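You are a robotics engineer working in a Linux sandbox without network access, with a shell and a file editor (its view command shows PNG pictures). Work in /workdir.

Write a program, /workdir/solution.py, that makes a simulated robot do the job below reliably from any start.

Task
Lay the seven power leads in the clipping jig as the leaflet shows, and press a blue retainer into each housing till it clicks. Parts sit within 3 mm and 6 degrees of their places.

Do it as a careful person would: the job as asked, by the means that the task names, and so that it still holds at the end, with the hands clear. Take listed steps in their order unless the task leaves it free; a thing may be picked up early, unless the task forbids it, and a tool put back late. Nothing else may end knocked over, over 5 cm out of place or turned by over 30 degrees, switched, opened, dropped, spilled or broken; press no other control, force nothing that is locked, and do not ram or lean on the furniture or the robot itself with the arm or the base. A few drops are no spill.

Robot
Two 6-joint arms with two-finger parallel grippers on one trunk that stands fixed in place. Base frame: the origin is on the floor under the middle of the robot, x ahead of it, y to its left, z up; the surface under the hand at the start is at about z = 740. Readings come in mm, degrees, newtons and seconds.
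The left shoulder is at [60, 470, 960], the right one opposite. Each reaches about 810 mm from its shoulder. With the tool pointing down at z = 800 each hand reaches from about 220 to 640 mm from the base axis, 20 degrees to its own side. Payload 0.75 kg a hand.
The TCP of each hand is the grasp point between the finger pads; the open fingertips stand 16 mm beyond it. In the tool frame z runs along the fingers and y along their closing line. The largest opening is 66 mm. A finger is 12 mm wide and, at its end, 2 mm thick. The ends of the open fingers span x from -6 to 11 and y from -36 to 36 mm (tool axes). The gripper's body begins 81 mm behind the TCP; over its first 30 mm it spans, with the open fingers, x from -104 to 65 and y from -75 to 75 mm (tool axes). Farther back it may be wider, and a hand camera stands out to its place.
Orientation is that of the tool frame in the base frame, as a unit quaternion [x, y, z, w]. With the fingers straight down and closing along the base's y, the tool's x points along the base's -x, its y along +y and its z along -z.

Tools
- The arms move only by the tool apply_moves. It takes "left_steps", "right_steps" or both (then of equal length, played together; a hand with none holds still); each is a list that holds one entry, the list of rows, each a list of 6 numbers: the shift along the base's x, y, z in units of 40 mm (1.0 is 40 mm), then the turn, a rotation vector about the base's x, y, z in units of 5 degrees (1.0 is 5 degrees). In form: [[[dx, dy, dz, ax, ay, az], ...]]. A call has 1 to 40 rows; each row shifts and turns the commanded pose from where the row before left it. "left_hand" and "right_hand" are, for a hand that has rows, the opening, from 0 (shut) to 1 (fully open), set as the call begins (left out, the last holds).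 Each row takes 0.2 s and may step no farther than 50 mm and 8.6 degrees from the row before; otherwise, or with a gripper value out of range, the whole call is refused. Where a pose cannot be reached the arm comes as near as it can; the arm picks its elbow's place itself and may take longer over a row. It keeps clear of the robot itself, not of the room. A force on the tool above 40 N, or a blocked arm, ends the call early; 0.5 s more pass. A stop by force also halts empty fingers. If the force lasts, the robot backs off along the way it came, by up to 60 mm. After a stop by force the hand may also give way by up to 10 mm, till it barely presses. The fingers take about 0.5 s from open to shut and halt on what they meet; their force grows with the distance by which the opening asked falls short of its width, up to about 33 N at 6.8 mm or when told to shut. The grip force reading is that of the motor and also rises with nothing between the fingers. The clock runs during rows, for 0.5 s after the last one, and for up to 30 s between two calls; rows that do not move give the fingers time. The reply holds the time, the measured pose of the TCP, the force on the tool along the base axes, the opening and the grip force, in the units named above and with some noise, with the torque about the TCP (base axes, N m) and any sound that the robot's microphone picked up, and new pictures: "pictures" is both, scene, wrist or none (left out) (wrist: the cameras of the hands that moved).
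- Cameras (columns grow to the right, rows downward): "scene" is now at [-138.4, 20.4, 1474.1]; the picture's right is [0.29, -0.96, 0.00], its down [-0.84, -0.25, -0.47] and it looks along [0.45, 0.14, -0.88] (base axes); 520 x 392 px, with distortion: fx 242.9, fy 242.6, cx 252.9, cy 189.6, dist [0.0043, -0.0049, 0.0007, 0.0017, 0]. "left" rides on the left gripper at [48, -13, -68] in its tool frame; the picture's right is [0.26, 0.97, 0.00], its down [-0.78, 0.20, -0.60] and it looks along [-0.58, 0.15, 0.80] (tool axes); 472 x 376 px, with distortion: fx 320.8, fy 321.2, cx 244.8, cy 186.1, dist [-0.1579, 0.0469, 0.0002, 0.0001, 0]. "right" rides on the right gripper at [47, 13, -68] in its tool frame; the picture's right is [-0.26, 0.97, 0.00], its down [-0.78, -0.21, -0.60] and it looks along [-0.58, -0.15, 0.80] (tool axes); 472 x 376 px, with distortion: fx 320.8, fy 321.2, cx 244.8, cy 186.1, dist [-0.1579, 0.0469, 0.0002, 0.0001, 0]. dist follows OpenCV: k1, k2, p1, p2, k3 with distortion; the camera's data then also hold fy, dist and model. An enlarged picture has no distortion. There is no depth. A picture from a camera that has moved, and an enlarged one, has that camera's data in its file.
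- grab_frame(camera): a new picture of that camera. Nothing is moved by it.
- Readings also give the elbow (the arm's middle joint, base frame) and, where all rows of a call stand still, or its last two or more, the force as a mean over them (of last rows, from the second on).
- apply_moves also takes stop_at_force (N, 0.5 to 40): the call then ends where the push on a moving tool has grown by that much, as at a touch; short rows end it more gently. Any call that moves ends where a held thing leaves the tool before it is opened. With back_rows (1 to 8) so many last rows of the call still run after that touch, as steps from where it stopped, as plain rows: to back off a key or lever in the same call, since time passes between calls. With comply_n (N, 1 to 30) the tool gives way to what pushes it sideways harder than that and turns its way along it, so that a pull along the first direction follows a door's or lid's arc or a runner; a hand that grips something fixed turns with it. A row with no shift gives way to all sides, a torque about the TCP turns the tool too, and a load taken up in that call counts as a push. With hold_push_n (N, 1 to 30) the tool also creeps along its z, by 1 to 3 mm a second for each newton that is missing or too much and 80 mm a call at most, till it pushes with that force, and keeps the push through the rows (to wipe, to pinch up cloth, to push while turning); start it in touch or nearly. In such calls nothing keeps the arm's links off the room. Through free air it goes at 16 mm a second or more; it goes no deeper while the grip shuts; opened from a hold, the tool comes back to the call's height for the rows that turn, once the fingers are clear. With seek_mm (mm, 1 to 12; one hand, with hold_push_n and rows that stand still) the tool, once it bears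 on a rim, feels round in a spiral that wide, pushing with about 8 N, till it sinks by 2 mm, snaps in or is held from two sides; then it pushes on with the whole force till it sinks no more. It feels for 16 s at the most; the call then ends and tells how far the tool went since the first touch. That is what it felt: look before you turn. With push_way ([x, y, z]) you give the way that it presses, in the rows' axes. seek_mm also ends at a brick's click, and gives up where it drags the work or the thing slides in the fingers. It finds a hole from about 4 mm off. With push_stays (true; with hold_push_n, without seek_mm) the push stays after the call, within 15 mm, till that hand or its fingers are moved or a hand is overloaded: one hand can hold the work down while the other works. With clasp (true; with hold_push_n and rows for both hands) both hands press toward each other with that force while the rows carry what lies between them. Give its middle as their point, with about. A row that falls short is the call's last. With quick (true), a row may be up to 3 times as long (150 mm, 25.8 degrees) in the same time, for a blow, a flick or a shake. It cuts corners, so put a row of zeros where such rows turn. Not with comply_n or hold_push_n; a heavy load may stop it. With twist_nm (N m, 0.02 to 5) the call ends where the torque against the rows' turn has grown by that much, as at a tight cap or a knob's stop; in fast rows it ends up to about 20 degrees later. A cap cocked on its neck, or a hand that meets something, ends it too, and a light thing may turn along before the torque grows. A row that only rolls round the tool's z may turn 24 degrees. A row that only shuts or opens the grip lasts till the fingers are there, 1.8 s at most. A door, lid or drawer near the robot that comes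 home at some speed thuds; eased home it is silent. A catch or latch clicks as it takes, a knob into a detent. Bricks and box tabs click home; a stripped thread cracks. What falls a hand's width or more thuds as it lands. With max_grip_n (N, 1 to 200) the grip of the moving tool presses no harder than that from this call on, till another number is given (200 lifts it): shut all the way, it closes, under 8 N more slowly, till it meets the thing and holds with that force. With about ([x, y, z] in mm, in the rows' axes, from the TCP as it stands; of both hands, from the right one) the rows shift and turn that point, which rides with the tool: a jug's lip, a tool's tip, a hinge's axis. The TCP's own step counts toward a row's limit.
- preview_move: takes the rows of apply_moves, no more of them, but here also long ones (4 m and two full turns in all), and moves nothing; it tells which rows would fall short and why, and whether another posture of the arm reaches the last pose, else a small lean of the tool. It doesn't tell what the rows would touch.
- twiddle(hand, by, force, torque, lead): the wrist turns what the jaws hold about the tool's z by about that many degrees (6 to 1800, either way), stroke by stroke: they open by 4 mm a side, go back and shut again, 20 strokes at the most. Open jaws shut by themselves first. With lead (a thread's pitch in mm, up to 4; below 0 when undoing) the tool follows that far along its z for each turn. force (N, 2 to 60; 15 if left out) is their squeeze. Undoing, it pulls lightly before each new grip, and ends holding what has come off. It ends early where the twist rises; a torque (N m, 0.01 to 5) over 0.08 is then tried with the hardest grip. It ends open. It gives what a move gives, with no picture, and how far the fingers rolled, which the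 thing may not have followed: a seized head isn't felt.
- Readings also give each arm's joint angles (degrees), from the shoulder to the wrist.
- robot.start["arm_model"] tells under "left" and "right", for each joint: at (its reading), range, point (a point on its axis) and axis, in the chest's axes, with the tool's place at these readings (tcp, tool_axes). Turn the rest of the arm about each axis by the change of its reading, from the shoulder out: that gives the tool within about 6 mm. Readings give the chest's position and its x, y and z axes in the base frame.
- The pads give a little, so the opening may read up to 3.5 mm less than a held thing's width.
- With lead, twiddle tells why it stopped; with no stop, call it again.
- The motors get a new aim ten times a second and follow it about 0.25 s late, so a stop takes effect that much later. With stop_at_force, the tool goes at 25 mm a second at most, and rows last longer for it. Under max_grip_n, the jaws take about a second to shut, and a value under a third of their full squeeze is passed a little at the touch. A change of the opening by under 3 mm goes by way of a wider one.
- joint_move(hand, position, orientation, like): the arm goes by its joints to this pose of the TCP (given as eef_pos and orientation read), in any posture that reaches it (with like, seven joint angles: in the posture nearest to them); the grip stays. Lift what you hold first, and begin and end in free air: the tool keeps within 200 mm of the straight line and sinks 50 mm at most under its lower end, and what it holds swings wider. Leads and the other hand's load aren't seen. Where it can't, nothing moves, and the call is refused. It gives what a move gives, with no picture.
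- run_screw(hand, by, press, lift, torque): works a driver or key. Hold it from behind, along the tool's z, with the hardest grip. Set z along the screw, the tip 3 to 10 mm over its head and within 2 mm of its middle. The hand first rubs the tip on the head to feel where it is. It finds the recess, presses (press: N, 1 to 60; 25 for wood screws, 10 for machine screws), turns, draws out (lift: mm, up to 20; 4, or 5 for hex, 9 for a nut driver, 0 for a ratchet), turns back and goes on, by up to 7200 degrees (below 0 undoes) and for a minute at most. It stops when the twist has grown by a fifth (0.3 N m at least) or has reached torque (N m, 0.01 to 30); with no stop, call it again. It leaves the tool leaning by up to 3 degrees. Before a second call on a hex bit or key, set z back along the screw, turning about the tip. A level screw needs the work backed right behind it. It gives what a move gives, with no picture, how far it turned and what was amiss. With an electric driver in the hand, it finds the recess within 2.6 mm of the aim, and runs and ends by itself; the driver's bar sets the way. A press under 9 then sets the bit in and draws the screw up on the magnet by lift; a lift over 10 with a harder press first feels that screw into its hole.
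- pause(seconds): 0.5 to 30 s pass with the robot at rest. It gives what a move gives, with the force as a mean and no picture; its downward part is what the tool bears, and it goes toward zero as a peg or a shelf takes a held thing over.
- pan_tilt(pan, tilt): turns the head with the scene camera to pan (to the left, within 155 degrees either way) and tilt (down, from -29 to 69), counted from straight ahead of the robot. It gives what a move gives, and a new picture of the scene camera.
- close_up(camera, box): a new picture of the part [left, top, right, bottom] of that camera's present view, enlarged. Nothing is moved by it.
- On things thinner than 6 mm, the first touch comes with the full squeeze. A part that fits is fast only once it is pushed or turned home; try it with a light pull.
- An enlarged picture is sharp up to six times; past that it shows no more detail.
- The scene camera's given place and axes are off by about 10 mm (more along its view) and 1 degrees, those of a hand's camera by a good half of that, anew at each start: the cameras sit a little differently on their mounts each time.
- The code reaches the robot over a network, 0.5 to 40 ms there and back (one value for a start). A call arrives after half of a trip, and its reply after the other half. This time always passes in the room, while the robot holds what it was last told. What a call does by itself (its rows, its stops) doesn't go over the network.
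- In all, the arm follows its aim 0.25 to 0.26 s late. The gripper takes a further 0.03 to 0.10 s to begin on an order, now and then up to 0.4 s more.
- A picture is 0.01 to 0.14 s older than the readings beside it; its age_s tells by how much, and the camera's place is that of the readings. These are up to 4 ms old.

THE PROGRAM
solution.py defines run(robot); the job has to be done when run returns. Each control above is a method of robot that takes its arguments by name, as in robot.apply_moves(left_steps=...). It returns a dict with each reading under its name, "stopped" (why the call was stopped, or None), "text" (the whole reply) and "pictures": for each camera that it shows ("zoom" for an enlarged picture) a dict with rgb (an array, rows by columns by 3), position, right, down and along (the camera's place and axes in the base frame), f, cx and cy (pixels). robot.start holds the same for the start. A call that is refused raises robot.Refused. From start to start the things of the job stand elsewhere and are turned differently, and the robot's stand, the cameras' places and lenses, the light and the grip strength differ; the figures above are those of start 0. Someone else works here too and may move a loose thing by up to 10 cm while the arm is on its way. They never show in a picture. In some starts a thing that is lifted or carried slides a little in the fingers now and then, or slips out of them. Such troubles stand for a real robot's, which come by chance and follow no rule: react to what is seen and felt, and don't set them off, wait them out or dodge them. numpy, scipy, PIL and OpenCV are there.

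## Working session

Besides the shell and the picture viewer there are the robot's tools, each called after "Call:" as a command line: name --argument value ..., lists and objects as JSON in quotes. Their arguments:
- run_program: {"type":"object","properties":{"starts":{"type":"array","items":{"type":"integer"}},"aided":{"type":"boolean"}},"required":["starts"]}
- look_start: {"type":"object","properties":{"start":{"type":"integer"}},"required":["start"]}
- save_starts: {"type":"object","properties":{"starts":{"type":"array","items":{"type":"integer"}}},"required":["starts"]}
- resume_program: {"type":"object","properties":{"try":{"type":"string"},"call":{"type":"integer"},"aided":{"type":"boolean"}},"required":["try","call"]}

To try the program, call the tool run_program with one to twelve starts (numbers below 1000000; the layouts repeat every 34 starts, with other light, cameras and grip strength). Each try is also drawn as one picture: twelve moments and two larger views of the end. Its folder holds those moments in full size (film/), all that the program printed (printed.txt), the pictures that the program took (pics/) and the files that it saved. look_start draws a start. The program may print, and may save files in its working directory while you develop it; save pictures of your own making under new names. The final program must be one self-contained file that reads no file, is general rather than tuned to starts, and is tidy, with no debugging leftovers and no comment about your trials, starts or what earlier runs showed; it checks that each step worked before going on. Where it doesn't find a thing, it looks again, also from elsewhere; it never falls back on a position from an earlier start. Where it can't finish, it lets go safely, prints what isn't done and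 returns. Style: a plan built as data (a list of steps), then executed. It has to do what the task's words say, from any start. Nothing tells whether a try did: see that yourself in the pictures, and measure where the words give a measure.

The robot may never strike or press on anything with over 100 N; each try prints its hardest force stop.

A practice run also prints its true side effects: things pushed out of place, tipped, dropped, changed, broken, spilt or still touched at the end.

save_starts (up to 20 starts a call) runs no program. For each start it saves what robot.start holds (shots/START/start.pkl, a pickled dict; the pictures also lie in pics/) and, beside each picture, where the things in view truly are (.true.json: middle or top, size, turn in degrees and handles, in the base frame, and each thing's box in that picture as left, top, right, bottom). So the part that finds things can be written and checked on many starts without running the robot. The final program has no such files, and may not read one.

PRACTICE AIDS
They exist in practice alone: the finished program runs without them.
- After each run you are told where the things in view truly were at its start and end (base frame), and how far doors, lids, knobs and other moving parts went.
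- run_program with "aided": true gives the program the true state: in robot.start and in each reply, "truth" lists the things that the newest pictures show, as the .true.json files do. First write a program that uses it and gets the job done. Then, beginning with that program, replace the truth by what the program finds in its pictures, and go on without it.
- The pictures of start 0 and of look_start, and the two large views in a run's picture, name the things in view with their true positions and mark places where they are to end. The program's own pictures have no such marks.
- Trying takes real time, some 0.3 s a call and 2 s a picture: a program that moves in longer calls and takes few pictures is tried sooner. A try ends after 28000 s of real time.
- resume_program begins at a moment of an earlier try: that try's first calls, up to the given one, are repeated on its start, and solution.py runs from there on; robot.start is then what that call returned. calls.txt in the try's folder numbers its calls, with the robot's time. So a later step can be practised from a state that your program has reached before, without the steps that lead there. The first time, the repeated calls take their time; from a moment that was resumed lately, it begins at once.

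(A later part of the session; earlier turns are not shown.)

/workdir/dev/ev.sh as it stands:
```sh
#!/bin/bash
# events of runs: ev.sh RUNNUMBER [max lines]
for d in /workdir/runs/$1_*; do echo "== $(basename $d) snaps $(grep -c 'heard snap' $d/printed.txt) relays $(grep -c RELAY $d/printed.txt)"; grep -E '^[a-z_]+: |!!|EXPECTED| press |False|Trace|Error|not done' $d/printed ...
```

Call:
run_program --starts '[115,116,117,118,119,120,121,122,123,124,125,126]'

```text
start 115: the program ran to its end; ended at 623 s after 571 calls; force stops 0; side effects: none; picture: runs/038_start115/film.png
truly, at the start (base frame, mm): power lead middle [442.0, 236.0, 750.0], turned -87.0 degrees; power lead middle [491.0, 280.0, 750.0], turned -98.0 degrees; power lead middle [394.0, 324.0, 750.0], turned -88.0 degrees; power lead middle [602.0, -71.0, 750.0], turned -59.0 degrees; power lead middle [405.0, -168.0, 750.0], turned -108.0 degrees; power lead middle [481.0, -231.0, 750.0], turned -118.0 degrees; power lead middle [376.0, -275.0, 750.0], turned -102.0 degrees; power lead retainer middle [234.0, 196.0, 754.0], turned -79.0 degrees; power lead retainer middle [238.0, 157.0, 754.0], turned -84.0 degrees; power lead retainer middle [243.0, 117.0, 754.0], turned -80.0 degrees; power lead retainer middle [248.0, 78.0, 754.0], turned -83.0 degrees; power lead retainer middle [253.0, 37.0, 754.0], turned -80.0 degrees; power lead retainer middle [258.0, -2.0, 754.0], turned -81.0 degrees; power lead retainer middle [262.0, -40.0, 754.0], turned -89.0 degrees; retainer rest middle [248.0, 78.0, 745.0], turned -83.0 degrees; pink lead small plug middle [351.0, 414.0, 746.0], turned -90.0 degrees
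truly, at the end (base frame, mm): power lead middle [477.0, 85.0, 758.0], turned -90.0 degrees; power lead middle [477.0, 125.0, 758.0], turned -92.0 degrees; power lead middle [477.0, 165.0, 758.0], turned -91.0 degrees; power lead middle [477.0, 5.0, 758.0], turned -90.0 degrees; power lead middle [477.0, 45.0, 758.0], turned -90.0 degrees; power lead middle [477.0, -35.0, 758.0], turned -90.0 degrees; power lead middle [477.0, -75.0, 758.0], turned -90.0 degrees; power lead retainer middle [472.0, 165.0, 759.0], turned -91.0 degrees; power lead retainer middle [472.0, 125.0, 758.0], turned -92.0 degrees; power lead retainer middle [472.0, 85.0, 759.0], turned -90.0 degrees; power lead retainer middle [472.0, 5.0, 759.0], turned -90.0 degrees; power lead retainer middle [472.0, 45.0, 759.0], turned -90.0 degrees; power lead retainer middle [472.0, -75.0, 759.0], turned -90.0 degrees; power lead retainer middle [472.0, -35.0, 758.0], turned -90.0 degrees; orange lead small plug middle [351.0, 493.0, 746.0], turned -90.0 degrees; orange test lead middle [298.0, 511.0, 743.0]
==========================================================================================================================================================================================================================================================================================================================================================================================================================================================================================================================================================================================================================================================================================================================================================================================================================================================================================================================================================================================================================================================================================================================================================================================================================================================================================================================================================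==============================================================================================================================================================================================================================================================================================================================================================================================================================================================================================================================================================================================================================================================================================================================================================================================================================================================================================================================================================================================================================================================================================================================================================================================
 622.9 END [3, 3, 3, 3, 3, 3, 3] calls 571

start 116: the program ran to its end; ended at 681 s after 633 calls; force stops 0; side effects: none; picture: runs/038_start116/film.png
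truly, at the start (base frame, mm): power lead middle [537.0, 307.0, 750.0], turned -90.0 degrees; power lead middle [403.0, 353.0, 750.0], turned -80.0 degrees; power lead middle [591.0, 419.0, 750.0], turned -88.0 degrees; power lead middle [530.0, -15.0, 750.0], turned -90.0 degrees; power lead middle [451.0, -80.0, 750.0], turned -79.0 degrees; power lead middle [545.0, -84.0, 750.0], turned -55.0 degrees; power lead middle [427.0, -179.0, 750.0], turned -74.0 degrees; power lead retainer middle [238.0, 176.0, 754.0], turned -74.0 degrees; power lead retainer middle [246.0, 138.0, 754.0], turned -78.0 degrees; power lead retainer middle [255.0, 98.0, 754.0], turned -75.0 degrees; power lead retainer middle [263.0, 59.0, 754.0], turned -77.0 degrees; power lead retainer middle [272.0, 20.0, 754.0], turned -75.0 degrees; power lead retainer middle [281.0, -19.0, 754.0], turned -76.0 degrees; power lead retainer middle [289.0, -57.0, 754.0], turned -84.0 degrees; retainer rest middle [263.0, 59.0, 745.0], turned -78.0 degrees
truly, at the end (base frame, mm): power lead middle [477.0, 185.0, 758.0], turned -90.0 degrees; power lead middle [477.0, 226.0, 758.0], turned -90.0 degrees; power lead middle [477.0, 265.0, 758.0], turned -90.0 degrees; power lead middle [477.0, 145.0, 758.0], turned -90.0 degrees; power lead middle [477.0, 105.0, 758.0], turned -90.0 degrees; power lead middle [477.0, 25.0, 758.0], turned -90.0 degrees; power lead middle [477.0, 65.0, 758.0], turned -90.0 degrees; power lead retainer middle [472.0, 185.0, 758.0], turned -90.0 degrees; power lead retainer middle [472.0, 145.0, 758.0], turned -90.0 degrees; power lead retainer middle [472.0, 105.0, 758.0], turned -90.0 degrees; power lead retainer middle [472.0, 65.0, 758.0], turned -90.0 degrees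; power lead retainer middle [472.0, 25.0, 759.0], turned -90.0 degrees; pink lead small plug middle [351.0, 514.0, 746.0], turned -90.0 degrees; pink test lead middle [298.0, 532.0, 743.0]; pink lead large plug middle [400.0, 544.0, 747.0], turned -90.0 degrees; orange lead small plug middle [351.0, 593.0, 746.0], turned -90.0 degrees
==============================================================================================================================================================================================================================================================================================================================================================================================================================================================================================================================================================================================================================================================================================================================================================================================================================================================================================================================================================================================================================================================================================================================================================================================================================================================================================================================================================================================================================================================================================================================================================================================================================================================================================================================================================================================================================================================================================================================================================================================================================================================================================================================================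==========================================================================================================================================================================================================================================================================================================================================================================================================
 680.8 END [3, 3, 3, 3, 3, 3, 3] calls 633

start 117: the program ran to its end; ended at 659 s after 603 calls; force stops 0; side effects: none; picture: runs/038_start117/film.png
truly, at the start (base frame, mm): power lead middle [619.0, 220.0, 750.0], turned -119.0 degrees; power lead middle [608.0, 341.0, 750.0], turned -83.0 degrees; power lead middle [645.0, 401.0, 750.0], turned -115.0 degrees; power lead middle [603.0, -95.0, 750.0], turned -76.0 degrees; power lead middle [405.0, -154.0, 750.0], turned -94.0 degrees; power lead middle [574.0, -154.0, 750.0], turned -80.0 degrees; power lead middle [415.0, -211.0, 750.0], turned -111.0 degrees; power lead retainer middle [348.0, 340.0, 754.0], turned -98.0 degrees; power lead retainer middle [340.0, 301.0, 754.0], turned -102.0 degrees; power lead retainer middle [332.0, 261.0, 754.0], turned -99.0 degrees; power lead retainer middle [324.0, 223.0, 754.0], turned -101.0 degrees; power lead retainer middle [316.0, 183.0, 754.0], turned -99.0 degrees; power lead retainer middle [308.0, 144.0, 754.0], turned -100.0 degrees; power lead retainer middle [301.0, 106.0, 754.0], turned -107.0 degrees; retainer rest middle [324.0, 223.0, 745.0], turned -101.0 degrees; pink lead small plug middle [401.0, 464.0, 746.0], turned -90.0 degrees
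truly, at the end (base frame, mm): power lead middle [527.0, 135.0, 758.0], turned -90.0 degrees; power lead middle [527.0, 175.0, 758.0], turned -90.0 degrees; power lead middle [527.0, 215.0, 758.0], turned -90.0 degrees; power lead middle [527.0, 95.0, 758.0], turned -90.0 degrees; power lead middle [527.0, 15.0, 758.0], turned -90.0 degrees; power lead middle [527.0, 55.0, 758.0], turned -90.0 degrees; power lead middle [526.0, -25.0, 758.0], turned -91.0 degrees; power lead retainer middle [522.0, 135.0, 759.0], turned -90.0 degrees; power lead retainer middle [522.0, 95.0, 758.0], turned -90.0 degrees; power lead retainer middle [522.0, 55.0, 759.0], turned -90.0 degrees; power lead retainer middle [522.0, -25.0, 759.0], turned -91.0 degrees; power lead retainer middle [522.0, 15.0, 759.0], turned -90.0 degrees; pink test lead middle [348.0, 482.0, 743.0]; pink lead small plug middle [401.0, 464.0, 746.0], turned -90.0 degrees; orange test lead middle [348.0, 561.0, 743.0]; orange lead small plug middle [401.0, 543.0, 746.0], turned -90.0 degrees
==================================================================================================================================================================================================================================================================================================================================================================================================================================================================================================================================================================================================================================================================================================================================================================================================================================================================================================================================================================================================================================================================================================================================================================================================================================================================================================================================================================================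======================================================================================================================================================================================================================================================================================================================================================================================================================================================================================================================================================================================================================================================================================================================================================================================================================================================================================================================================================================================================================================================================================================================================================================
 659.5 END [3, 3, 3, 3, 3, 3, 3] calls 603

start 118: the program ran to its end; ended at 596 s after 548 calls; force stops 0; side effects: none; picture: runs/038_start118/film.png
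truly, at the start (base frame, mm): power lead middle [446.0, 210.0, 750.0], turned -117.0 degrees; power lead middle [530.0, 258.0, 750.0], turned -115.0 degrees; power lead middle [458.0, 354.0, 750.0], turned -95.0 degrees; power lead middle [538.0, -120.0, 750.0], turned -69.0 degrees; power lead middle [555.0, -198.0, 750.0], turned -91.0 degrees; power lead middle [593.0, -249.0, 750.0], turned -62.0 degrees; power lead middle [406.0, -255.0, 750.0], turned -84.0 degrees; power lead retainer middle [321.0, 171.0, 754.0], turned -88.0 degrees; power lead retainer middle [320.0, 132.0, 754.0], turned -93.0 degrees; power lead retainer middle [318.0, 91.0, 754.0], turned -89.0 degrees; power lead retainer middle [317.0, 52.0, 754.0], turned -92.0 degrees; power lead retainer middle [315.0, 11.0, 754.0], turned -89.0 degrees; power lead retainer middle [314.0, -29.0, 754.0], turned -90.0 degrees; power lead retainer middle [313.0, -67.0, 754.0], turned -98.0 degrees; retainer rest middle [316.0, 52.0, 745.0], turned -92.0 degrees
truly, at the end (base frame, mm): power lead middle [477.0, 85.0, 758.0], turned -90.0 degrees; power lead middle [477.0, 125.0, 758.0], turned -90.0 degrees; power lead middle [477.0, 165.0, 758.0], turned -90.0 degrees; power lead middle [477.0, 5.0, 758.0], turned -89.0 degrees; power lead middle [477.0, -35.0, 758.0], turned -90.0 degrees; power lead middle [476.0, -75.0, 758.0], turned -89.0 degrees; power lead middle [477.0, 45.0, 758.0], turned -90.0 degrees; power lead retainer middle [472.0, 165.0, 759.0], turned -90.0 degrees; power lead retainer middle [472.0, 125.0, 759.0], turned -90.0 degrees; power lead retainer middle [472.0, 85.0, 759.0], turned -90.0 degrees; power lead retainer middle [472.0, 45.0, 759.0], turned -90.0 degrees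; power lead retainer middle [472.0, 5.0, 759.0], turned -89.0 degrees; power lead retainer middle [472.0, -35.0, 759.0], turned -90.0 degrees; power lead retainer middle [471.0, -75.0, 759.0], turned -89.0 degrees; orange lead small plug middle [351.0, 493.0, 746.0], turned -90.0 degrees; orange test lead middle [298.0, 511.0, 743.0]
===============================================================================================================================================================================================================================================================================================================================================================================================================================================================================================================================================================================================================================================================================================================================================================================================================================================================================================================================================================================================================================================================================================================================================================================================================================================================================================================================================================================================================================================================================================================================================================================================================================================================================================================================================================================================================================================================================================================================================================================================================================================================================================================================================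=========================================================================================================================================================================================================================================================================================================================================================================================================
 596.1 END [3, 3, 3, 3, 3, 3, 3] calls 548

start 119: the program ran to its end; ended at 606 s after 559 calls; force stops 0; side effects: none; picture: runs/038_start119/film.png
truly, at the start (base frame, mm): power lead middle [532.0, 150.0, 750.0], turned -126.0 degrees; power lead middle [343.0, 265.0, 750.0], turned -95.0 degrees; power lead middle [547.0, 256.0, 750.0], turned -85.0 degrees; power lead middle [546.0, -172.0, 750.0], turned -86.0 degrees; power lead middle [496.0, -220.0, 750.0], turned -92.0 degrees; power lead middle [569.0, -291.0, 750.0], turned -108.0 degrees; power lead middle [369.0, -260.0, 750.0], turned -75.0 degrees; power lead retainer middle [285.0, 5.0, 754.0], turned -89.0 degrees; power lead retainer middle [283.0, -34.0, 754.0], turned -93.0 degrees; power lead retainer middle [281.0, -75.0, 754.0], turned -90.0 degrees; power lead retainer middle [280.0, -114.0, 754.0], turned -92.0 degrees; power lead retainer middle [278.0, -155.0, 754.0], turned -89.0 degrees; power lead retainer middle [276.0, -194.0, 754.0], turned -91.0 degrees; power lead retainer middle [275.0, -233.0, 754.0], turned -98.0 degrees; retainer rest middle [279.0, -114.0, 745.0], turned -92.0 degrees
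truly, at the end (base frame, mm): power lead middle [477.0, 35.0, 758.0], turned -90.0 degrees; power lead middle [477.0, 115.0, 758.0], turned -90.0 degrees; power lead middle [477.0, 75.0, 758.0], turned -90.0 degrees; power lead middle [477.0, -5.0, 758.0], turned -90.0 degrees; power lead middle [476.0, -45.0, 758.0], turned -89.0 degrees; power lead middle [477.0, -124.0, 758.0], turned -90.0 degrees; power lead middle [477.0, -84.0, 758.0], turned -90.0 degrees; power lead retainer middle [472.0, 115.0, 759.0], turned -90.0 degrees; power lead retainer middle [472.0, 75.0, 759.0], turned -90.0 degrees; power lead retainer middle [472.0, 35.0, 758.0], turned -90.0 degrees; power lead retainer middle [472.0, -5.0, 758.0], turned -90.0 degrees; orange lead small plug middle [351.0, 443.0, 746.0], turned -90.0 degrees; green lead small plug middle [351.0, 522.0, 746.0], turned -90.0 degrees; orange test lead middle [298.0, 461.0, 743.0]; orange lead large plug middle [400.0, 473.0, 747.0], turned -90.0 degrees; green test lead middle [298.0, 540.0, 743.0]
============================================================================================================================================================================================================================================================================================================================================================================================================================================================================================================================================================================================================================================================================================================================================================================================================================================================================================================================================================================================================================================================================================================================================================================================================================================================================================================================================================================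============================================================================================================================================================================================================================================================================================================================================================================================================================================================================================================================================================================================================================================================================================================================================================================================================================================================================================================================================================================================================================================================================================================================================================================
 606.4 END [3, 3, 3, 3, 3, 3, 3] calls 559

start 120: the program ran to its end; ended at 633 s after 584 calls; force stops 0; side effects: none; picture: runs/038_start120/film.png
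truly, at the start (base frame, mm): power lead middle [495.0, 219.0, 750.0], turned -110.0 degrees; power lead middle [420.0, 300.0, 750.0], turned -99.0 degrees; power lead middle [466.0, 358.0, 750.0], turned -91.0 degrees; power lead middle [475.0, -142.0, 750.0], turned -88.0 degrees; power lead middle [391.0, -191.0, 750.0], turned -101.0 degrees; power lead middle [496.0, -216.0, 750.0], turned -90.0 degrees; power lead middle [364.0, -269.0, 750.0], turned -120.0 degrees; power lead retainer middle [270.0, 107.0, 754.0], turned -94.0 degrees; power lead retainer middle [265.0, 68.0, 754.0], turned -99.0 degrees; power lead retainer middle [259.0, 28.0, 754.0], turned -95.0 degrees; power lead retainer middle [254.0, -11.0, 754.0], turned -98.0 degrees; power lead retainer middle [248.0, -51.0, 754.0], turned -95.0 degrees; power lead retainer middle [243.0, -91.0, 754.0], turned -96.0 degrees; power lead retainer middle [238.0, -129.0, 754.0], turned -104.0 degrees; retainer rest middle [253.0, -11.0, 745.0], turned -98.0 degrees; leaflet middle [689.0, -19.0, 873.0], turned -85.0 degrees
truly, at the end (base frame, mm): power lead middle [476.0, 85.0, 758.0], turned -91.0 degrees; power lead middle [477.0, 125.0, 758.0], turned -90.0 degrees; power lead middle [477.0, 165.0, 758.0], turned -90.0 degrees; power lead middle [477.0, 45.0, 758.0], turned -90.0 degrees; power lead middle [477.0, 6.0, 758.0], turned -90.0 degrees; power lead middle [477.0, -34.0, 758.0], turned -90.0 degrees; power lead middle [477.0, -74.0, 758.0], turned -90.0 degrees; power lead retainer middle [472.0, 165.0, 759.0], turned -90.0 degrees; power lead retainer middle [472.0, -34.0, 758.0], turned -90.0 degrees; power lead retainer middle [472.0, 125.0, 759.0], turned -90.0 degrees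; power lead retainer middle [471.0, 85.0, 758.0], turned -91.0 degrees; power lead retainer middle [472.0, 45.0, 759.0], turned -90.0 degrees; power lead retainer middle [472.0, 6.0, 758.0], turned -90.0 degrees; power lead retainer middle [472.0, -74.0, 758.0], turned -90.0 degrees; orange lead small plug middle [351.0, 493.0, 746.0], turned -90.0 degrees; orange test lead middle [298.0, 511.0, 743.0]
=========================================================================================================================================================================================================================================================================================================================================================================================================================================================================================================================================================================================================================================================================================================================================================================================================================================================================================================================================================================================================================================================================================================================================================================================================================================================================================================================================================================================================================================================================================================================================================================================================================================================================================================================================================================================================================================================================================================================================================================================================================================================================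===============================================================================================================================================================================================================================================================================================================================================================================================================================================================================
 633.0 END [3, 3, 3, 3, 3, 3, 3] calls 584

start 121: the program ran to its end; ended at 576 s after 551 calls; force stops 0; side effects: none; picture: runs/038_start121/film.png
truly, at the start (base frame, mm): power lead middle [544.0, 271.0, 750.0], turned -60.0 degrees; power lead middle [380.0, 273.0, 750.0], turned -64.0 degrees; power lead middle [435.0, 357.0, 750.0], turned -53.0 degrees; power lead middle [564.0, -124.0, 750.0], turned -79.0 degrees; power lead middle [416.0, -124.0, 750.0], turned -75.0 degrees; power lead middle [617.0, -225.0, 750.0], turned -93.0 degrees; power lead middle [370.0, -240.0, 750.0], turned -90.0 degrees; power lead retainer middle [291.0, 117.0, 754.0], turned -100.0 degrees; power lead retainer middle [282.0, 79.0, 754.0], turned -105.0 degrees; power lead retainer middle [272.0, 39.0, 754.0], turned -101.0 degrees; power lead retainer middle [263.0, 1.0, 754.0], turned -104.0 degrees; power lead retainer middle [253.0, -39.0, 754.0], turned -101.0 degrees; power lead retainer middle [244.0, -77.0, 754.0], turned -102.0 degrees; power lead retainer middle [235.0, -115.0, 754.0], turned -110.0 degrees; retainer rest middle [263.0, 1.0, 745.0], turned -104.0 degrees; pink lead small plug middle [351.0, 414.0, 746.0], turned -90.0 degrees
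truly, at the end (base frame, mm): power lead middle [477.0, 85.0, 758.0], turned -90.0 degrees; power lead middle [477.0, 125.0, 758.0], turned -90.0 degrees; power lead middle [477.0, 165.0, 758.0], turned -90.0 degrees; power lead middle [476.0, 5.0, 758.0], turned -90.0 degrees; power lead middle [477.0, 45.0, 758.0], turned -90.0 degrees; power lead middle [477.0, -35.0, 758.0], turned -90.0 degrees; power lead middle [476.0, -75.0, 758.0], turned -88.0 degrees; power lead retainer middle [472.0, 5.0, 758.0], turned -90.0 degrees; power lead retainer middle [472.0, 125.0, 758.0], turned -90.0 degrees; power lead retainer middle [472.0, 45.0, 759.0], turned -90.0 degrees; power lead retainer middle [472.0, 85.0, 759.0], turned -90.0 degrees; power lead retainer middle [472.0, -35.0, 759.0], turned -90.0 degrees; power lead retainer middle [472.0, -75.0, 758.0], turned -88.0 degrees; orange lead small plug middle [351.0, 493.0, 746.0], turned -90.0 degrees; orange test lead middle [298.0, 511.0, 743.0]; pink test lead middle [298.0, 432.0, 743.0]
=====================================================================================================================================================================================================================================================================================================================================================================================================================================================================================================================================================================================================================================================================================================================================================================================================================================================================================================================================================================================================================================================================================================================================================================================================================================================================================================================================================================================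===================================================================================================================================================================================================================================================================================================================================================================================================================================================================================================================================================================================================================================================================================================================================================================================================================================================================================================================================================================================================================================================================================================================================================================
 575.5 END [3, 3, 3, 3, 3, 3, 3] calls 551

start 122: the program ran to its end; ended at 661 s after 600 calls; force stops 0; side effects: none; picture: runs/038_start122/film.png
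truly, at the start (base frame, mm): power lead middle [493.0, 325.0, 750.0], turned -91.0 degrees; power lead middle [634.0, 333.0, 750.0], turned -95.0 degrees; power lead middle [532.0, 433.0, 750.0], turned -56.0 degrees; power lead middle [573.0, -30.0, 750.0], turned -85.0 degrees; power lead middle [499.0, -79.0, 750.0], turned -104.0 degrees; power lead middle [586.0, -105.0, 750.0], turned -79.0 degrees; power lead middle [610.0, -171.0, 750.0], turned -91.0 degrees; power lead retainer middle [368.0, 221.0, 754.0], turned -84.0 degrees; power lead retainer middle [370.0, 182.0, 754.0], turned -89.0 degrees; power lead retainer middle [371.0, 142.0, 754.0], turned -85.0 degrees; power lead retainer middle [373.0, 102.0, 754.0], turned -88.0 degrees; power lead retainer middle [374.0, 62.0, 754.0], turned -85.0 degrees; power lead retainer middle [376.0, 22.0, 754.0], turned -86.0 degrees; power lead retainer middle [378.0, -17.0, 754.0], turned -94.0 degrees; retainer rest middle [372.0, 102.0, 745.0], turned -88.0 degrees
truly, at the end (base frame, mm): power lead middle [577.0, 185.0, 758.0], turned -90.0 degrees; power lead middle [577.0, 225.0, 758.0], turned -90.0 degrees; power lead middle [577.0, 265.0, 758.0], turned -90.0 degrees; power lead middle [577.0, 145.0, 758.0], turned -90.0 degrees; power lead middle [577.0, 105.0, 758.0], turned -90.0 degrees; power lead middle [576.0, 65.0, 759.0], turned -90.0 degrees; power lead middle [576.0, 25.0, 759.0], turned -90.0 degrees; power lead retainer middle [572.0, 185.0, 759.0], turned -90.0 degrees; power lead retainer middle [572.0, 145.0, 759.0], turned -90.0 degrees; power lead retainer middle [572.0, 105.0, 759.0], turned -90.0 degrees; power lead retainer middle [571.0, 65.0, 759.0], turned -90.0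 degrees; power lead retainer middle [571.0, 25.0, 759.0], turned -90.0 degrees; pink test lead middle [398.0, 532.0, 743.0]; pink lead small plug middle [451.0, 514.0, 746.0], turned -90.0 degrees; orange test lead middle [398.0, 611.0, 743.0]; orange lead small plug middle [451.0, 593.0, 746.0], turned -90.0 degrees
================================================================================================================================================================================================================================================================================================================================================================================================================================================================================================================================================================================================================================================================================================================================================================================================================================================================================================================================================================================================================================================================================================================================================================================================================================================================================================================================================================================================================================================================================================================================================================================================================================================================================================================================================================================================================================================================================================================================================================================================================================================================================================================================================================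========================================================================================================================================================================================================================================================================================================================================================================================
 660.9 END [3, 3, 3, 3, 3, 3, 3] calls 600

start 123: the program ran to its end; ended at 584 s after 554 calls; force stops 0; side effects: none; picture: runs/038_start123/film.png
truly, at the start (base frame, mm): power lead middle [523.0, 240.0, 750.0], turned -83.0 degrees; power lead middle [336.0, 305.0, 750.0], turned -77.0 degrees; power lead middle [494.0, 364.0, 750.0], turned -51.0 degrees; power lead middle [538.0, -150.0, 750.0], turned -89.0 degrees; power lead middle [335.0, -220.0, 751.0], turned -60.0 degrees; power lead middle [493.0, -215.0, 750.0], turned -101.0 degrees; power lead middle [426.0, -280.0, 750.0], turned -107.0 degrees; power lead retainer middle [287.0, 136.0, 754.0], turned -80.0 degrees; power lead retainer middle [291.0, 97.0, 754.0], turned -85.0 degrees; power lead retainer middle [295.0, 57.0, 754.0], turned -81.0 degrees; power lead retainer middle [299.0, 17.0, 754.0], turned -84.0 degrees; power lead retainer middle [304.0, -23.0, 754.0], turned -81.0 degrees; power lead retainer middle [308.0, -63.0, 754.0], turned -82.0 degrees; power lead retainer middle [312.0, -101.0, 754.0], turned -90.0 degrees; retainer rest middle [299.0, 17.0, 745.0], turned -84.0 degrees; pink lead small plug middle [351.0, 414.0, 746.0], turned -90.0 degrees
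truly, at the end (base frame, mm): power lead middle [477.0, 85.0, 758.0], turned -90.0 degrees; power lead middle [477.0, 125.0, 758.0], turned -90.0 degrees; power lead middle [477.0, 165.0, 758.0], turned -90.0 degrees; power lead middle [476.0, -35.0, 758.0], turned -89.0 degrees; power lead middle [477.0, 45.0, 758.0], turned -90.0 degrees; power lead middle [476.0, -75.0, 758.0], turned -90.0 degrees; power lead middle [477.0, 5.0, 758.0], turned -90.0 degrees; power lead retainer middle [472.0, 165.0, 759.0], turned -90.0 degrees; power lead retainer middle [472.0, 125.0, 758.0], turned -90.0 degrees; power lead retainer middle [472.0, 85.0, 758.0], turned -90.0 degrees; power lead retainer middle [472.0, 45.0, 758.0], turned -90.0 degrees; power lead retainer middle [472.0, 5.0, 758.0], turned -90.0 degrees; power lead retainer middle [471.0, -35.0, 758.0], turned -89.0 degrees; power lead retainer middle [471.0, -75.0, 759.0], turned -90.0 degrees; orange lead small plug middle [351.0, 493.0, 746.0], turned -90.0 degrees; orange test lead middle [298.0, 511.0, 743.0]
==========================================================================================================================================================================================================================================================================================================================================================================================================================================================================================================================================================================================================================================================================================================================================================================================================================================================================================================================================================================================================================================================================================================================================================================================================================================================================================================================================================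==============================================================================================================================================================================================================================================================================================================================================================================================================================================================================================================================================================================================================================================================================================================================================================================================================================================================================================================================================================================================================================================================================================================================================================================================
 584.0 END [3, 3, 3, 3, 3, 3, 3] calls 554

start 124: the program ran to its end; ended at 651 s after 601 calls; force stops 0; side effects: none; picture: runs/038_start124/film.png
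truly, at the start (base frame, mm): power lead middle [408.0, 312.0, 750.0], turned -121.0 degrees; power lead middle [539.0, 347.0, 750.0], turned -114.0 degrees; power lead middle [521.0, 439.0, 750.0], turned -120.0 degrees; power lead middle [531.0, -67.0, 750.0], turned -105.0 degrees; power lead middle [373.0, -60.0, 750.0], turned -60.0 degrees; power lead middle [521.0, -124.0, 750.0], turned -107.0 degrees; power lead middle [358.0, -142.0, 750.0], turned -70.0 degrees; power lead retainer middle [275.0, 237.0, 754.0], turned -87.0 degrees; power lead retainer middle [275.0, 197.0, 754.0], turned -91.0 degrees; power lead retainer middle [275.0, 157.0, 754.0], turned -87.0 degrees; power lead retainer middle [274.0, 117.0, 754.0], turned -90.0 degrees; power lead retainer middle [274.0, 77.0, 754.0], turned -87.0 degrees; power lead retainer middle [274.0, 37.0, 754.0], turned -88.0 degrees; power lead retainer middle [274.0, -2.0, 754.0], turned -96.0 degrees; retainer rest middle [274.0, 117.0, 745.0], turned -90.0 degrees; pink lead small plug middle [351.0, 514.0, 746.0], turned -90.0 degrees
truly, at the end (base frame, mm): power lead middle [477.0, 185.0, 758.0], turned -90.0 degrees; power lead middle [477.0, 225.0, 758.0], turned -90.0 degrees; power lead middle [477.0, 265.0, 758.0], turned -90.0 degrees; power lead middle [477.0, 105.0, 758.0], turned -90.0 degrees; power lead middle [477.0, 145.0, 758.0], turned -90.0 degrees; power lead middle [477.0, 25.0, 758.0], turned -90.0 degrees; power lead middle [477.0, 65.0, 758.0], turned -90.0 degrees; power lead retainer middle [472.0, 265.0, 758.0], turned -90.0 degrees; power lead retainer middle [472.0, 225.0, 758.0], turned -90.0 degrees; power lead retainer middle [472.0, 185.0, 758.0], turned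 -90.0 degrees; power lead retainer middle [472.0, 145.0, 758.0], turned -90.0 degrees; power lead retainer middle [472.0, 25.0, 758.0], turned -90.0 degrees; power lead retainer middle [472.0, 105.0, 759.0], turned -90.0 degrees; power lead retainer middle [472.0, 65.0, 758.0], turned -90.0 degrees; pink lead small plug middle [351.0, 514.0, 746.0], turned -90.0 degrees; pink test lead middle [298.0, 532.0, 743.0]
=============================================================================================================================================================================================================================================================================================================================================================================================================================================================================================================================================================================================================================================================================================================================================================================================================================================================================================================================================================================================================================================================================================================================================================================================================================================================================================================================================================================================================================================================================================================================================================================================================================================================================================================================================================================================================================================================================================================================================================================================================================================================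===========================================================================================================================================================================================================================================================================================================================================================================================================================================================================================
 650.5 END [3, 3, 3, 3, 3, 3, 3] calls 601

start 125: the program ran to its end; ended at 603 s after 571 calls; force stops 0; side effects: none; picture: runs/038_start125/film.png
truly, at the start (base frame, mm): power lead middle [643.0, 227.0, 750.0], turned -75.0 degrees; power lead middle [585.0, 283.0, 750.0], turned -83.0 degrees; power lead middle [703.0, 336.0, 750.0], turned -114.0 degrees; power lead middle [475.0, -133.0, 750.0], turned -70.0 degrees; power lead middle [614.0, -194.0, 750.0], turned -92.0 degrees; power lead middle [595.0, -241.0, 750.0], turned -96.0 degrees; power lead middle [507.0, -276.0, 750.0], turned -89.0 degrees; power lead retainer middle [377.0, 288.0, 754.0], turned -89.0 degrees; power lead retainer middle [375.0, 249.0, 754.0], turned -94.0 degrees; power lead retainer middle [373.0, 209.0, 754.0], turned -90.0 degrees; power lead retainer middle [371.0, 169.0, 754.0], turned -93.0 degrees; power lead retainer middle [369.0, 129.0, 754.0], turned -90.0 degrees; power lead retainer middle [367.0, 89.0, 754.0], turned -91.0 degrees; power lead retainer middle [365.0, 50.0, 754.0], turned -99.0 degrees; retainer rest middle [371.0, 169.0, 745.0], turned -93.0 degrees; pink lead small plug middle [451.0, 414.0, 746.0], turned -90.0 degrees
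truly, at the end (base frame, mm): power lead middle [577.0, 85.0, 758.0], turned -90.0 degrees; power lead middle [577.0, 125.0, 758.0], turned -90.0 degrees; power lead middle [576.0, 165.0, 758.0], turned -89.0 degrees; power lead middle [577.0, 45.0, 758.0], turned -90.0 degrees; power lead middle [577.0, 5.0, 758.0], turned -91.0 degrees; power lead middle [577.0, -74.0, 758.0], turned -90.0 degrees; power lead middle [576.0, -35.0, 758.0], turned -88.0 degrees; power lead retainer middle [572.0, 125.0, 758.0], turned -90.0 degrees; power lead retainer middle [572.0, 85.0, 759.0], turned -90.0 degrees; power lead retainer middle [572.0, 45.0, 758.0], turned -90.0 degrees; power lead retainer middle [572.0, 5.0, 758.0], turned -91.0 degrees; power lead retainer middle [571.0, -35.0, 759.0], turned -88.0 degrees; power lead retainer middle [572.0, -74.0, 758.0], turned -90.0 degrees; orange test lead middle [398.0, 511.0, 743.0]; pink test lead middle [398.0, 432.0, 743.0]; orange lead small plug middle [451.0, 493.0, 746.0], turned -90.0 degrees
=====================================================================================================================================================================================================================================================================================================================================================================================================================================================================================================================================================================================================================================================================================================================================================================================================================================================================================================================================================================================================================================================================================================================================================================================================================================================================================================================================================================================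===================================================================================================================================================================================================================================================================================================================================================================================================================================================================================================================================================================================================================================================================================================================================================================================================================================================================================================================================================================================================================================================================================================================================================================
 603.0 END [3, 3, 3, 3, 3, 3, 3] calls 571

start 126: the program ran to its end; ended at 675 s after 634 calls; force stops 0; side effects: none; picture: runs/038_start126/film.png
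truly, at the start (base frame, mm): power lead middle [603.0, 333.0, 750.0], turned -101.0 degrees; power lead middle [591.0, 382.0, 750.0], turned -87.0 degrees; power lead middle [548.0, 449.0, 750.0], turned -78.0 degrees; power lead middle [534.0, -37.0, 750.0], turned -75.0 degrees; power lead middle [501.0, -93.0, 750.0], turned -92.0 degrees; power lead middle [642.0, -174.0, 750.0], turned -63.0 degrees; power lead middle [538.0, -145.0, 750.0], turned -93.0 degrees; power lead retainer middle [357.0, 377.0, 754.0], turned -74.0 degrees; power lead retainer middle [366.0, 339.0, 754.0], turned -78.0 degrees; power lead retainer middle [375.0, 300.0, 754.0], turned -74.0 degrees; power lead retainer middle [383.0, 261.0, 754.0], turned -77.0 degrees; power lead retainer middle [392.0, 221.0, 754.0], turned -74.0 degrees; power lead retainer middle [401.0, 183.0, 754.0], turned -75.0 degrees; power lead retainer middle [410.0, 145.0, 754.0], turned -83.0 degrees; retainer rest middle [383.0, 261.0, 745.0], turned -77.0 degrees; pink lead small plug middle [451.0, 514.0, 746.0], turned -90.0 degrees
truly, at the end (base frame, mm): power lead middle [577.0, 185.0, 758.0], turned -90.0 degrees; power lead middle [577.0, 225.0, 758.0], turned -90.0 degrees; power lead middle [577.0, 265.0, 758.0], turned -90.0 degrees; power lead middle [577.0, 145.0, 758.0], turned -90.0 degrees; power lead middle [577.0, 105.0, 758.0], turned -90.0 degrees; power lead middle [577.0, 25.0, 758.0], turned -90.0 degrees; power lead middle [577.0, 65.0, 758.0], turned -90.0 degrees; power lead retainer middle [572.0, 185.0, 758.0], turned -90.0 degrees; power lead retainer middle [572.0, 145.0, 758.0], turned -90.0 degrees; power lead retainer middle [572.0, 105.0, 758.0], turned -90.0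 degrees; power lead retainer middle [572.0, 65.0, 758.0], turned -90.0 degrees; power lead retainer middle [572.0, 25.0, 759.0], turned -90.0 degrees; pink test lead middle [398.0, 532.0, 743.0]; pink lead small plug middle [451.0, 514.0, 746.0], turned -90.0 degrees; orange test lead middle [398.0, 611.0, 743.0]; orange lead small plug middle [451.0, 593.0, 746.0], turned -90.0 degrees
=========================================================================================================================================================================================================================================================================================================================================================================================================================================================================================================================================================================================================================================================================================================================================================================================================================================================================================================================================================================================================================================================================================================================================================================================================================================================================================================================================================================================================================================================================================================================================================================================================================================================================================================================================================================================================================================================================================================================================================================================================================================================================================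===============================================================================================================================================================================================================================================================================================================================================================================================================================================================
 674.6 END [3, 3, 3, 3, 3, 3, 3] calls 634
```

```bash
cd /workdir; cp -r dev/src dev/src_v11; cd dev; ./ev.sh 038 2>&1 | cut -c1-220 | head -80
```

```text
== 038_start115 snaps 7 relays 1
== 038_start116 snaps 7 relays 3
 630.4 press 3 call 582
== 038_start117 snaps 7 relays 2
== 038_start118 snaps 7 relays 0
== 038_start119 snaps 7 relays 0
== 038_start120 snaps 7 relays 1
clip: the retainer is not where it was seen
== 038_start121 snaps 7 relays 0
== 038_start122 snaps 7 relays 3
== 038_start123 snaps 7 relays 0
== 038_start124 snaps 7 relays 3
== 038_start125 snaps 7 relays 1
== 038_start126 snaps 7 relays 4
```

```bash
cd /workdir; cat dev/src/3_finding.py dev/src/5_ways.py
```

```text
# ---------------------------------------------------------------- finding loose things by colour and outline

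class Overhead:
    """A picture redrawn on the plate's plane, a cell to the millimetre; rows run along x, columns along y."""

    def __init__(self, picture, x, y):
        self.corner = np.array([x[0], y[0]], float).round()
        self.eye = picture.pose[:3, 3]
        rows, columns = np.mgrid[:int(x[1] - x[0]), :int(y[1] - y[0])]
        points = np.stack([rows + self.corner[0], columns + self.corner[1], 0 * rows], -1)
        points = carry(inverse(picture.pose), points)
        self.rgb = cv2.remap(picture.soft, picture.pixels(points).astype(np.float32), None, cv2.INTER_LINEAR)
        self.seen = picture.shows(points.reshape(-1, 3), picture.screens[:2]).reshape(rows.shape)
        self.level = np.median(self.rgb.min(2)[self.seen]) if self.seen.any() else 255.0
        red, green, blue = self.rgb.transpose(2, 0, 1)
        yellow = green - blue - np.abs(red - green)
        self.wires = cv2.dilate(cv2.morphologyEx(yellow, cv2.MORPH_TOPHAT, disc(9)), disc(3))

    def cells(self, points):
        """The row and column at which points appear."""
        along = points - self.eye
        return self.eye[:2] - along[..., :2] * self.eye[2] / np.minimum(along[..., 2:], -1) - self.corner

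    def point(self, cell, height):
        """The point of the given height that appears in a cell."""
        return self.eye + (np.r_[cell + self.corner, 0] - self.eye) * (1 - height / self.eye[2])

    def white(self):
        level = np.maximum(cv2.medianBlur(self.rgb.min(2).astype(np.uint8), 91), self.level)
        return (self.rgb.min(2) - np.minimum(1.42 * level, (level + 255) / 2)) / (0.15 * level + 3)

    def blue(self):
        red, green, blue = self.rgb.transpose(2, 0, 1)
        over_red, over_green = (blue - red) / (blue + red + 30), (blue - green) / (blue + green + 30)
        return np.minimum(over_red - 0.15, 2 * over_green - 0.13) / 0.05

    def outline_match(self, evidence, kind, pose, slack):
        """How well a kind's outline fits the evidence within the slack, and the pose moved to the best place."""
        whole, top = ([self.cells(carry(pose, part.clip((-np.inf, -np.inf, floor)))) for part in kind.shape.parts]
                      for floor in (0, kind.shaded))
        low = np.floor(np.vstack(whole).min(0)) - 4
        size = (np.vstack(whole).max(0) + 5 - low).astype(int)
        if size.max() > 200:
            return 0.0, pose
        whole, top = (silhouette([part - low for part in parts], size) for parts in (whole, top))
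        template = top + whole - cv2.dilate(whole, disc(7))
        window = cv2.warpAffine(evidence, np.float32([[1, 0, slack - low[1]], [0, 1, slack - low[0]]]),
                                (size[1] + 2 * slack, size[0] + 2 * slack), flags=cv2.INTER_NEAREST)
        scores = cv2.matchTemplate(window, template, cv2.TM_CCORR) / np.abs(template).sum()
        offset = np.array(np.unravel_index(scores.argmax(), scores.shape)) - slack
        middle = carry(pose, kind.shape.middle)
        return scores.max(), frame(place=self.point(self.cells(middle) + offset, middle[2]) - middle) @ pose

    def wire_match(self, pose):
        """How clearly a yellow wire leaves a housing of this pose, from 0 to 1."""
        lengths, bends = np.meshgrid(np.arange(4, 40, 3), np.linspace(-0.2, 0.2, 9))
        points = carry(pose, np.stack([-lengths, 4.5 + bends * lengths, 3 + 0 * lengths], -1))
        cells = self.cells(points)[..., ::-1].astype(np.float32)
        return (cv2.remap(self.wires, cells, None, cv2.INTER_LINEAR) / (0.3 * self.level + 15)).clip(0, 1).mean(1).max()


def silhouette(parts, size):
    """The share of each cell that the hulls of some sets of points cover."""
    inside = np.zeros(size * 2, np.uint8)
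    for part in parts:
        cv2.fillConvexPoly(inside, cv2.convexHull((part[:, ::-1] * 32 + 8).astype(np.int32)), 255, shift=4)
    return cv2.resize(inside, None, fx=0.5, fy=0.5, interpolation=cv2.INTER_AREA).astype(np.float32) / 255


def sightings(overhead, kind):
    """The poses of all the things of a kind that an overhead view shows, the clearest first."""
    evidence = (kind.colour(overhead).clip(-1, 1) * overhead.seen).astype(np.float32)
    solid = cv2.morphologyEx(evidence, cv2.MORPH_OPEN, disc(kind.thinnest)).clip(0)
    blobs = cv2.GaussianBlur(solid, (0, 0), 6) - cv2.GaussianBlur(solid, (0, 0), 20)
    peaks = np.argwhere((blobs == cv2.dilate(blobs, np.ones((25, 25)))) & (blobs > 0.25))

    def rated(pose, slack):
        score, pose = overhead.outline_match(evidence, kind, pose, slack)
        return score - (0.5 * (1 - overhead.wire_match(pose)) if kind.wired else 0), pose

    found = []
    for cell in sorted(peaks, key=lambda cell: -blobs[tuple(cell)])[:30]:
        middle = overhead.point(cell, kind.heights(*(cell + overhead.corner))[-1] + kind.shape.middle[2])
        guesses = [rated(shift(*middle) @ turn("z", yaw) @ shift(*-kind.shape.middle), 10)
                   for yaw in range(-180, 180, 15)]
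        _, pose = max(guesses, key=lambda guess: guess[0] + 0.03 * guess[1][0, 0])
        found.append(max((rated(kind.spun(pose, yaw), 3) for yaw in range(-10, 11, 2)), key=lambda guess: guess[0]))
    kept = []
    for score, pose in sorted(found, key=lambda guess: -guess[0]):
        x, y, _ = carry(pose, kind.shape.middle)
        is_jig = kind is CLIP and -30 < x < 20 and abs(y) < 150         # the rails and the bar are blue too
        if score > 0.55 and not is_jig and all(kind.apart(pose, other) > 17 for _, other in kept):
            kept.append((score, pose))
    return kept


@dataclass(eq=False)
class Kind:
    name: str
    shape: Shape
    colour: callable
    thinnest: int           # anything of its colour that is thinner than this is not part of it
    shaded: float           # up to this height, shade may hide its colour
    clear: float            # the score from which a sighting is beyond doubt
    wired: bool
    width: float            # between the faces that are gripped
    grip_x: float           # where the fingertips' front corners go
    grip_z: float           # how low the fingertips go
    pitches: tuple          # the tool's forward leans that suit it, the best first
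    leans: tuple            # the (roll, yaw, shortfall, rise) with which it may be let go at its place
    pivot: np.ndarray       # the point about which it leans
    zoom: float             # of the pictures in which it is measured
    seat: np.ndarray        # its last pose, in the frame of a housing in its nest

    def heights(self, x, y):
        """The heights at which it may lie there, the likeliest last."""
        return (ground(x, y),) if self.wired or ground(x, y) == 0 else (TABLE, REST)

    def place(self, nest):
        return nest_pose(nest) @ self.seat

    def locate(self, picture, expected, doubt, blurs=()):
        """Fits its shape near a pose of the jig's frame. Edges alone may mislead: a retainer also has to be blue."""
        found = fit(picture, self.shape, inverse(picture.pose) @ expected, doubt, blurs)
        if self is CLIP and not picture.is_blue(carry(found.pose, RETAINER_TOP)):
            found.support = 0.0
        return found

    def spun(self, pose, yaw, roll=0):
        return pose @ shift(*self.shape.middle) @ turn("z", yaw) @ turn("x", roll) @ shift(*-self.shape.middle)

    def laid(self, pose, yaw, roll):
        """Spun, and raised till its lowest corner is as high as before."""
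        spun = self.spun(pose, yaw, roll)
        before, after = (carry(at, self.shape.corners)[:, 2].min() for at in (pose, spun))
        return shift(z=before - after) @ spun

    def apart(self, first, second):
        return np.linalg.norm((carry(first, self.shape.middle) - carry(second, self.shape.middle))[:2])


LEAD = Kind("lead", HOUSING, Overhead.white, thinnest=5, shaded=15, clear=0.8, wired=True, width=22,
            grip_x=11.3, grip_z=10, pitches=(25, 30, 20, 35, 40, 45, 50, 10),
            leans=tuple((roll, min(roll / 3, 3), 0, 0.18 * roll + 4.5 * (roll >= 12)) for roll in range(0, 28, 3)),
            pivot=np.array([7, 0, 1]), zoom=2, seat=np.eye(4))
CLIP = Kind("retainer", RETAINER, Overhead.blue, thinnest=1, shaded=0, clear=0.65, wired=False, width=20,
            grip_x=-3.3, grip_z=1.2, pitches=(25, 20, 30, 35, 40, 45, 50, 10, 3, -4, 55),
            leans=((0, 0, 0, 0), (2, 2, 0, 0), (3, 4, 0, 0), (3, 6, 0, 0), (6, 6, 0, 0.2), (8, 6, 0, 0.3),
                   (8, 6, 5, 0.3), (8, 9, 5, 0.3), (8, 12, 5, 0.3)),
            pivot=PRONGS, zoom=3, seat=SEATED)


def stitch(tiles):
    """Joins enlarged pictures that one camera took from one place."""
    focal = tiles[0]["f"]
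    boxes = np.array([(np.array([(0, 0), tile["rgb"].shape[1::-1]]) - (tile["cx"], tile["cy"])) * focal / tile["f"]
                      for tile in tiles])
    centre, size = -boxes.min((0, 1)), np.ptp(boxes, axis=(0, 1)).astype(int)
    total = np.zeros((size[1], size[0], 4), np.float32)
    for tile, box in zip(tiles, boxes):
        warp = np.c_[np.eye(2) * focal / tile["f"], box[0] + centre]
        total += cv2.warpAffine(np.dstack([tile["rgb"], np.ones(tile["rgb"].shape[:2])]).astype(np.float32), warp, size)
    return Picture(dict(tiles[0], rgb=total[..., :3] / np.maximum(total[..., 3:], 1e-3), cx=centre[0], cy=centre[1]))


def camera_doubt(pose, shifts, turns):
    """The covariance of a pose in a camera's frame that comes of the doubt about the camera's own pose."""
    jacobian = slopes(lambda change: difference(pose, motion(change) @ pose), np.zeros(6))
    return jacobian @ spread(*np.broadcast_to(shifts, 3), *np.broadcast_to(turns, 3)) @ jacobian.T


def spans_plate(picture, pose):
    """Whether the dark plate ends where a jig of this pose, in the camera's frame, has its sides."""
    across = np.array([116, 120, 124, 128, 132, 150, 154, 158, 162, 166])
    points = carry(pose, block(range(-160, -40, 10), np.r_[across, -across], (0,)))
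    seen = picture.shows(points, picture.screens).reshape(-1, len(across)).all(1)
    if seen.sum() < 3:
        return False
    brightness = picture.colours(picture.pixels(points.reshape(-1, len(across), 3)[seen])).max(2)
    return np.median(np.median(brightness[:, 5:], 1) / (np.median(brightness[:, :5], 1) + 1)) > 1.3


def locate_jig(picture):
    """From a scene picture in the base frame: the jig's pose in that frame and the camera's in the jig's."""
    stated, plate_height = picture.pose, TABLE_IN_BASE - TABLE
    picture.pose = shift(z=-plate_height) @ stated
    overhead = Overhead(picture, (200, 800), (-400, 550))
    brightness = overhead.rgb.max(2)
    dark = (overhead.seen & (brightness > 5) & (brightness < 0.7 * np.median(brightness[overhead.seen])))
    dark, size = dark.astype(np.float32), np.array([np.ptp(PLATE_Y), np.ptp(PLATE_X)], int)
    fill = 2 * cv2.boxFilter(dark, -1, size, normalize=False) - cv2.boxFilter(dark, -1, size + 40, normalize=False)
    x, y = np.unravel_index(fill.argmax(), fill.shape) + overhead.corner
    guess = shift(x - np.mean(PLATE_X), y, plate_height)
    prior, own = inverse(stated) @ guess, spread(25, 25, 1, 0.05, 0.05, 2)
    found = fit(picture, JIG, prior, spread(6, 6, 0, 0, 0, 2) + camera_doubt(prior, 8, 0.4), blurs=(15, 9, 5, 2))
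    found = fit(picture, JIG, found.pose, own + camera_doubt(prior, 15, 1), reaches=(3, 2, 2))
    if found.support < 0.5:
        raise Setback("the jig is not to be seen")
    change = own @ np.linalg.solve(own + camera_doubt(prior, 10, 0.8), difference(prior, found.pose))
    return guess @ motion(change), inverse(found.pose)


# ---------------------------------------------------------------- choosing a hand and a grip

RELAY_COST = 20                     # of putting a thing down on the way and taking it anew
VIEW_GAP = 45                       # the hand looks at a thing from this far before it


@dataclass(eq=False)
class Thing:
    kind: Kind
    pose: np.ndarray
    doubts: int = 0                 # how much speaks against its being one

    def would_drag(self, other):
        """Whether its wires cross another lead, nearer to that one's housing than to its own."""
        spine = block(range(-120, 31, 5), (0,), (0,))
        gaps = np.linalg.norm(carry(self.pose, spine)[:, None] - carry(other.pose, spine), axis=2)
        own, others = np.unravel_index(gaps.argmin(), gaps.shape)
        return self.kind.wired and gaps.min() < 15 and own < others


@dataclass
class Way:
    """How a hand takes a thing to a place."""
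    cost: float
    hand: Hand
    start: np.ndarray               # the thing's pose as it lies
    grasp: np.ndarray               # the tool's pose in the thing's frame
    skew: np.ndarray                # the turn that the closing fingers give the thing, to gain reach
    end: np.ndarray                 # the thing's pose when it is let go
    relay: bool = False

    def resembles(self, other):
        change = difference(self.start @ self.grasp, other.start @ other.grasp)
        return self.hand is other.hand and np.abs(change).max() < 8


def grasp_pose(kind, pitch):
    half_x, half_z = TIP_HALF_WIDTH * np.cos(np.radians(pitch)), TIP_HALF_WIDTH * np.sin(np.radians(pitch))
    x = kind.grip_x - half_x - max(0, 20 - pitch) / 12        # upright fingers overhang their tips
    return shift(x, 0, kind.grip_z + half_z) @ turn("y", -pitch) @ DOWN @ shift(z=-TIP)


def grasps(kind):
    return [(rank + 6 * (pitch > 50), grasp_pose(kind, pitch)) for rank, pitch in enumerate(kind.pitches)]


def skews(kind):
    """The costs of the turns that the closing fingers may give a thing, and those turns."""
    pivot = shift(kind.grip_x - TIP_HALF_WIDTH, 0, kind.grip_z)
    return [(2 * abs(yaw) + 5 * abs(roll), pivot @ turn("z", yaw) @ turn("x", roll) @ inverse(pivot))
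            for roll in ((0, -9, 9, -18, 18) if kind is LEAD else (0,)) for yaw in (0, -8, 8, -16, 16)]


def leaning(kind, place):
    """The costs and poses at which a part may be let go for a place. Leaning toward an arm gives that arm reach."""
    return [(2.5 * roll + 2 * yaw + 2 * shortfall, place @ shift(*kind.pivot + (-shortfall, 0, rise))
             @ turn("z", side * yaw) @ turn("x", side * roll) @ shift(*-kind.pivot))
            for (roll, yaw, shortfall, rise), side in product(kind.leans, (-1, 1))]


def easiest(hand, choices, grasp):
    """Of some (cost, pose) choices, the one that is easiest for a hand with this grasp."""
    best = (np.inf, choices[0][1])
    for cost, pose in choices:
        if cost < best[0]:
            best = min(best, (cost + hand.strain(pose @ grasp), pose), key=lambda choice: choice[0])
    return best


def best_way(hands, kind, start, ends, failed=(), relay=False):
    """The easiest way to take a thing from its start to one of the (cost, pose) ends, shunning the failed ways."""
    starts, ways = [(cost, start @ skew) for cost, skew in skews(kind)], []
    for hand, (cost, grasp) in product(hands, grasps(kind)):
        (first, turned), (last, end) = easiest(hand, starts, grasp), easiest(hand, ends, grasp)
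        cost += max(first, hand.strain(standoff(hand, turned @ grasp, VIEW_GAP))) + last
        way = Way(cost, hand, start, grasp, inverse(start) @ turned, end, relay)
        way.cost += np.inf if hand.winds_up(turned @ grasp, end @ grasp) else 6 * sum(map(way.resembles, failed))
        ways.append(way)
    return min(ways, key=lambda way: way.cost)


def standoff(hand, pose, gap):
    """A pose that is drawn back from a grasp: along the fingers, or upward where there is no room behind them."""
    cramped = hand.strain(pose @ shift(z=-20)) > hand.strain(shift(z=20) @ pose) + 3
    return shift(z=0.8 * gap) @ pose if cramped else pose @ shift(z=-gap)


def viewpoint(hand, point, height, yaw, pitch):
    """A tool pose within reach, near the given yaw and pitch, from which a point is seen between the fingers."""
    for lean in leans_toward(hand, point, yaw, pitch):
        eye = carry(lean, hand.eye[:3, 3] * (1, 0, 1))
        sight = lean[:3, :3] @ (-0.4, 0, 0.92)
        pose = shift(*point + sight * (height - carry(lean, (0, 0, TIP))[2] + eye[2]) / sight[2] - eye) @ lean
        if hand.stretch(pose) < 580:
            break
    return pose


def leans_toward(hand, point, yaw, pitch):
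    """Tool orientations, from the given one to the one that reaches farthest toward a point."""
    toward = np.array(point) - carry(hand.base, shoulder(hand.side))
    bearing = np.degrees(np.arctan2(toward[1], toward[0]))
    return [turn("z", yaw + share * (bearing - yaw)) @ turn("y", -pitch - share * (50 - pitch)) @ DOWN
            for share in np.linspace(0, 1, 21)]
```

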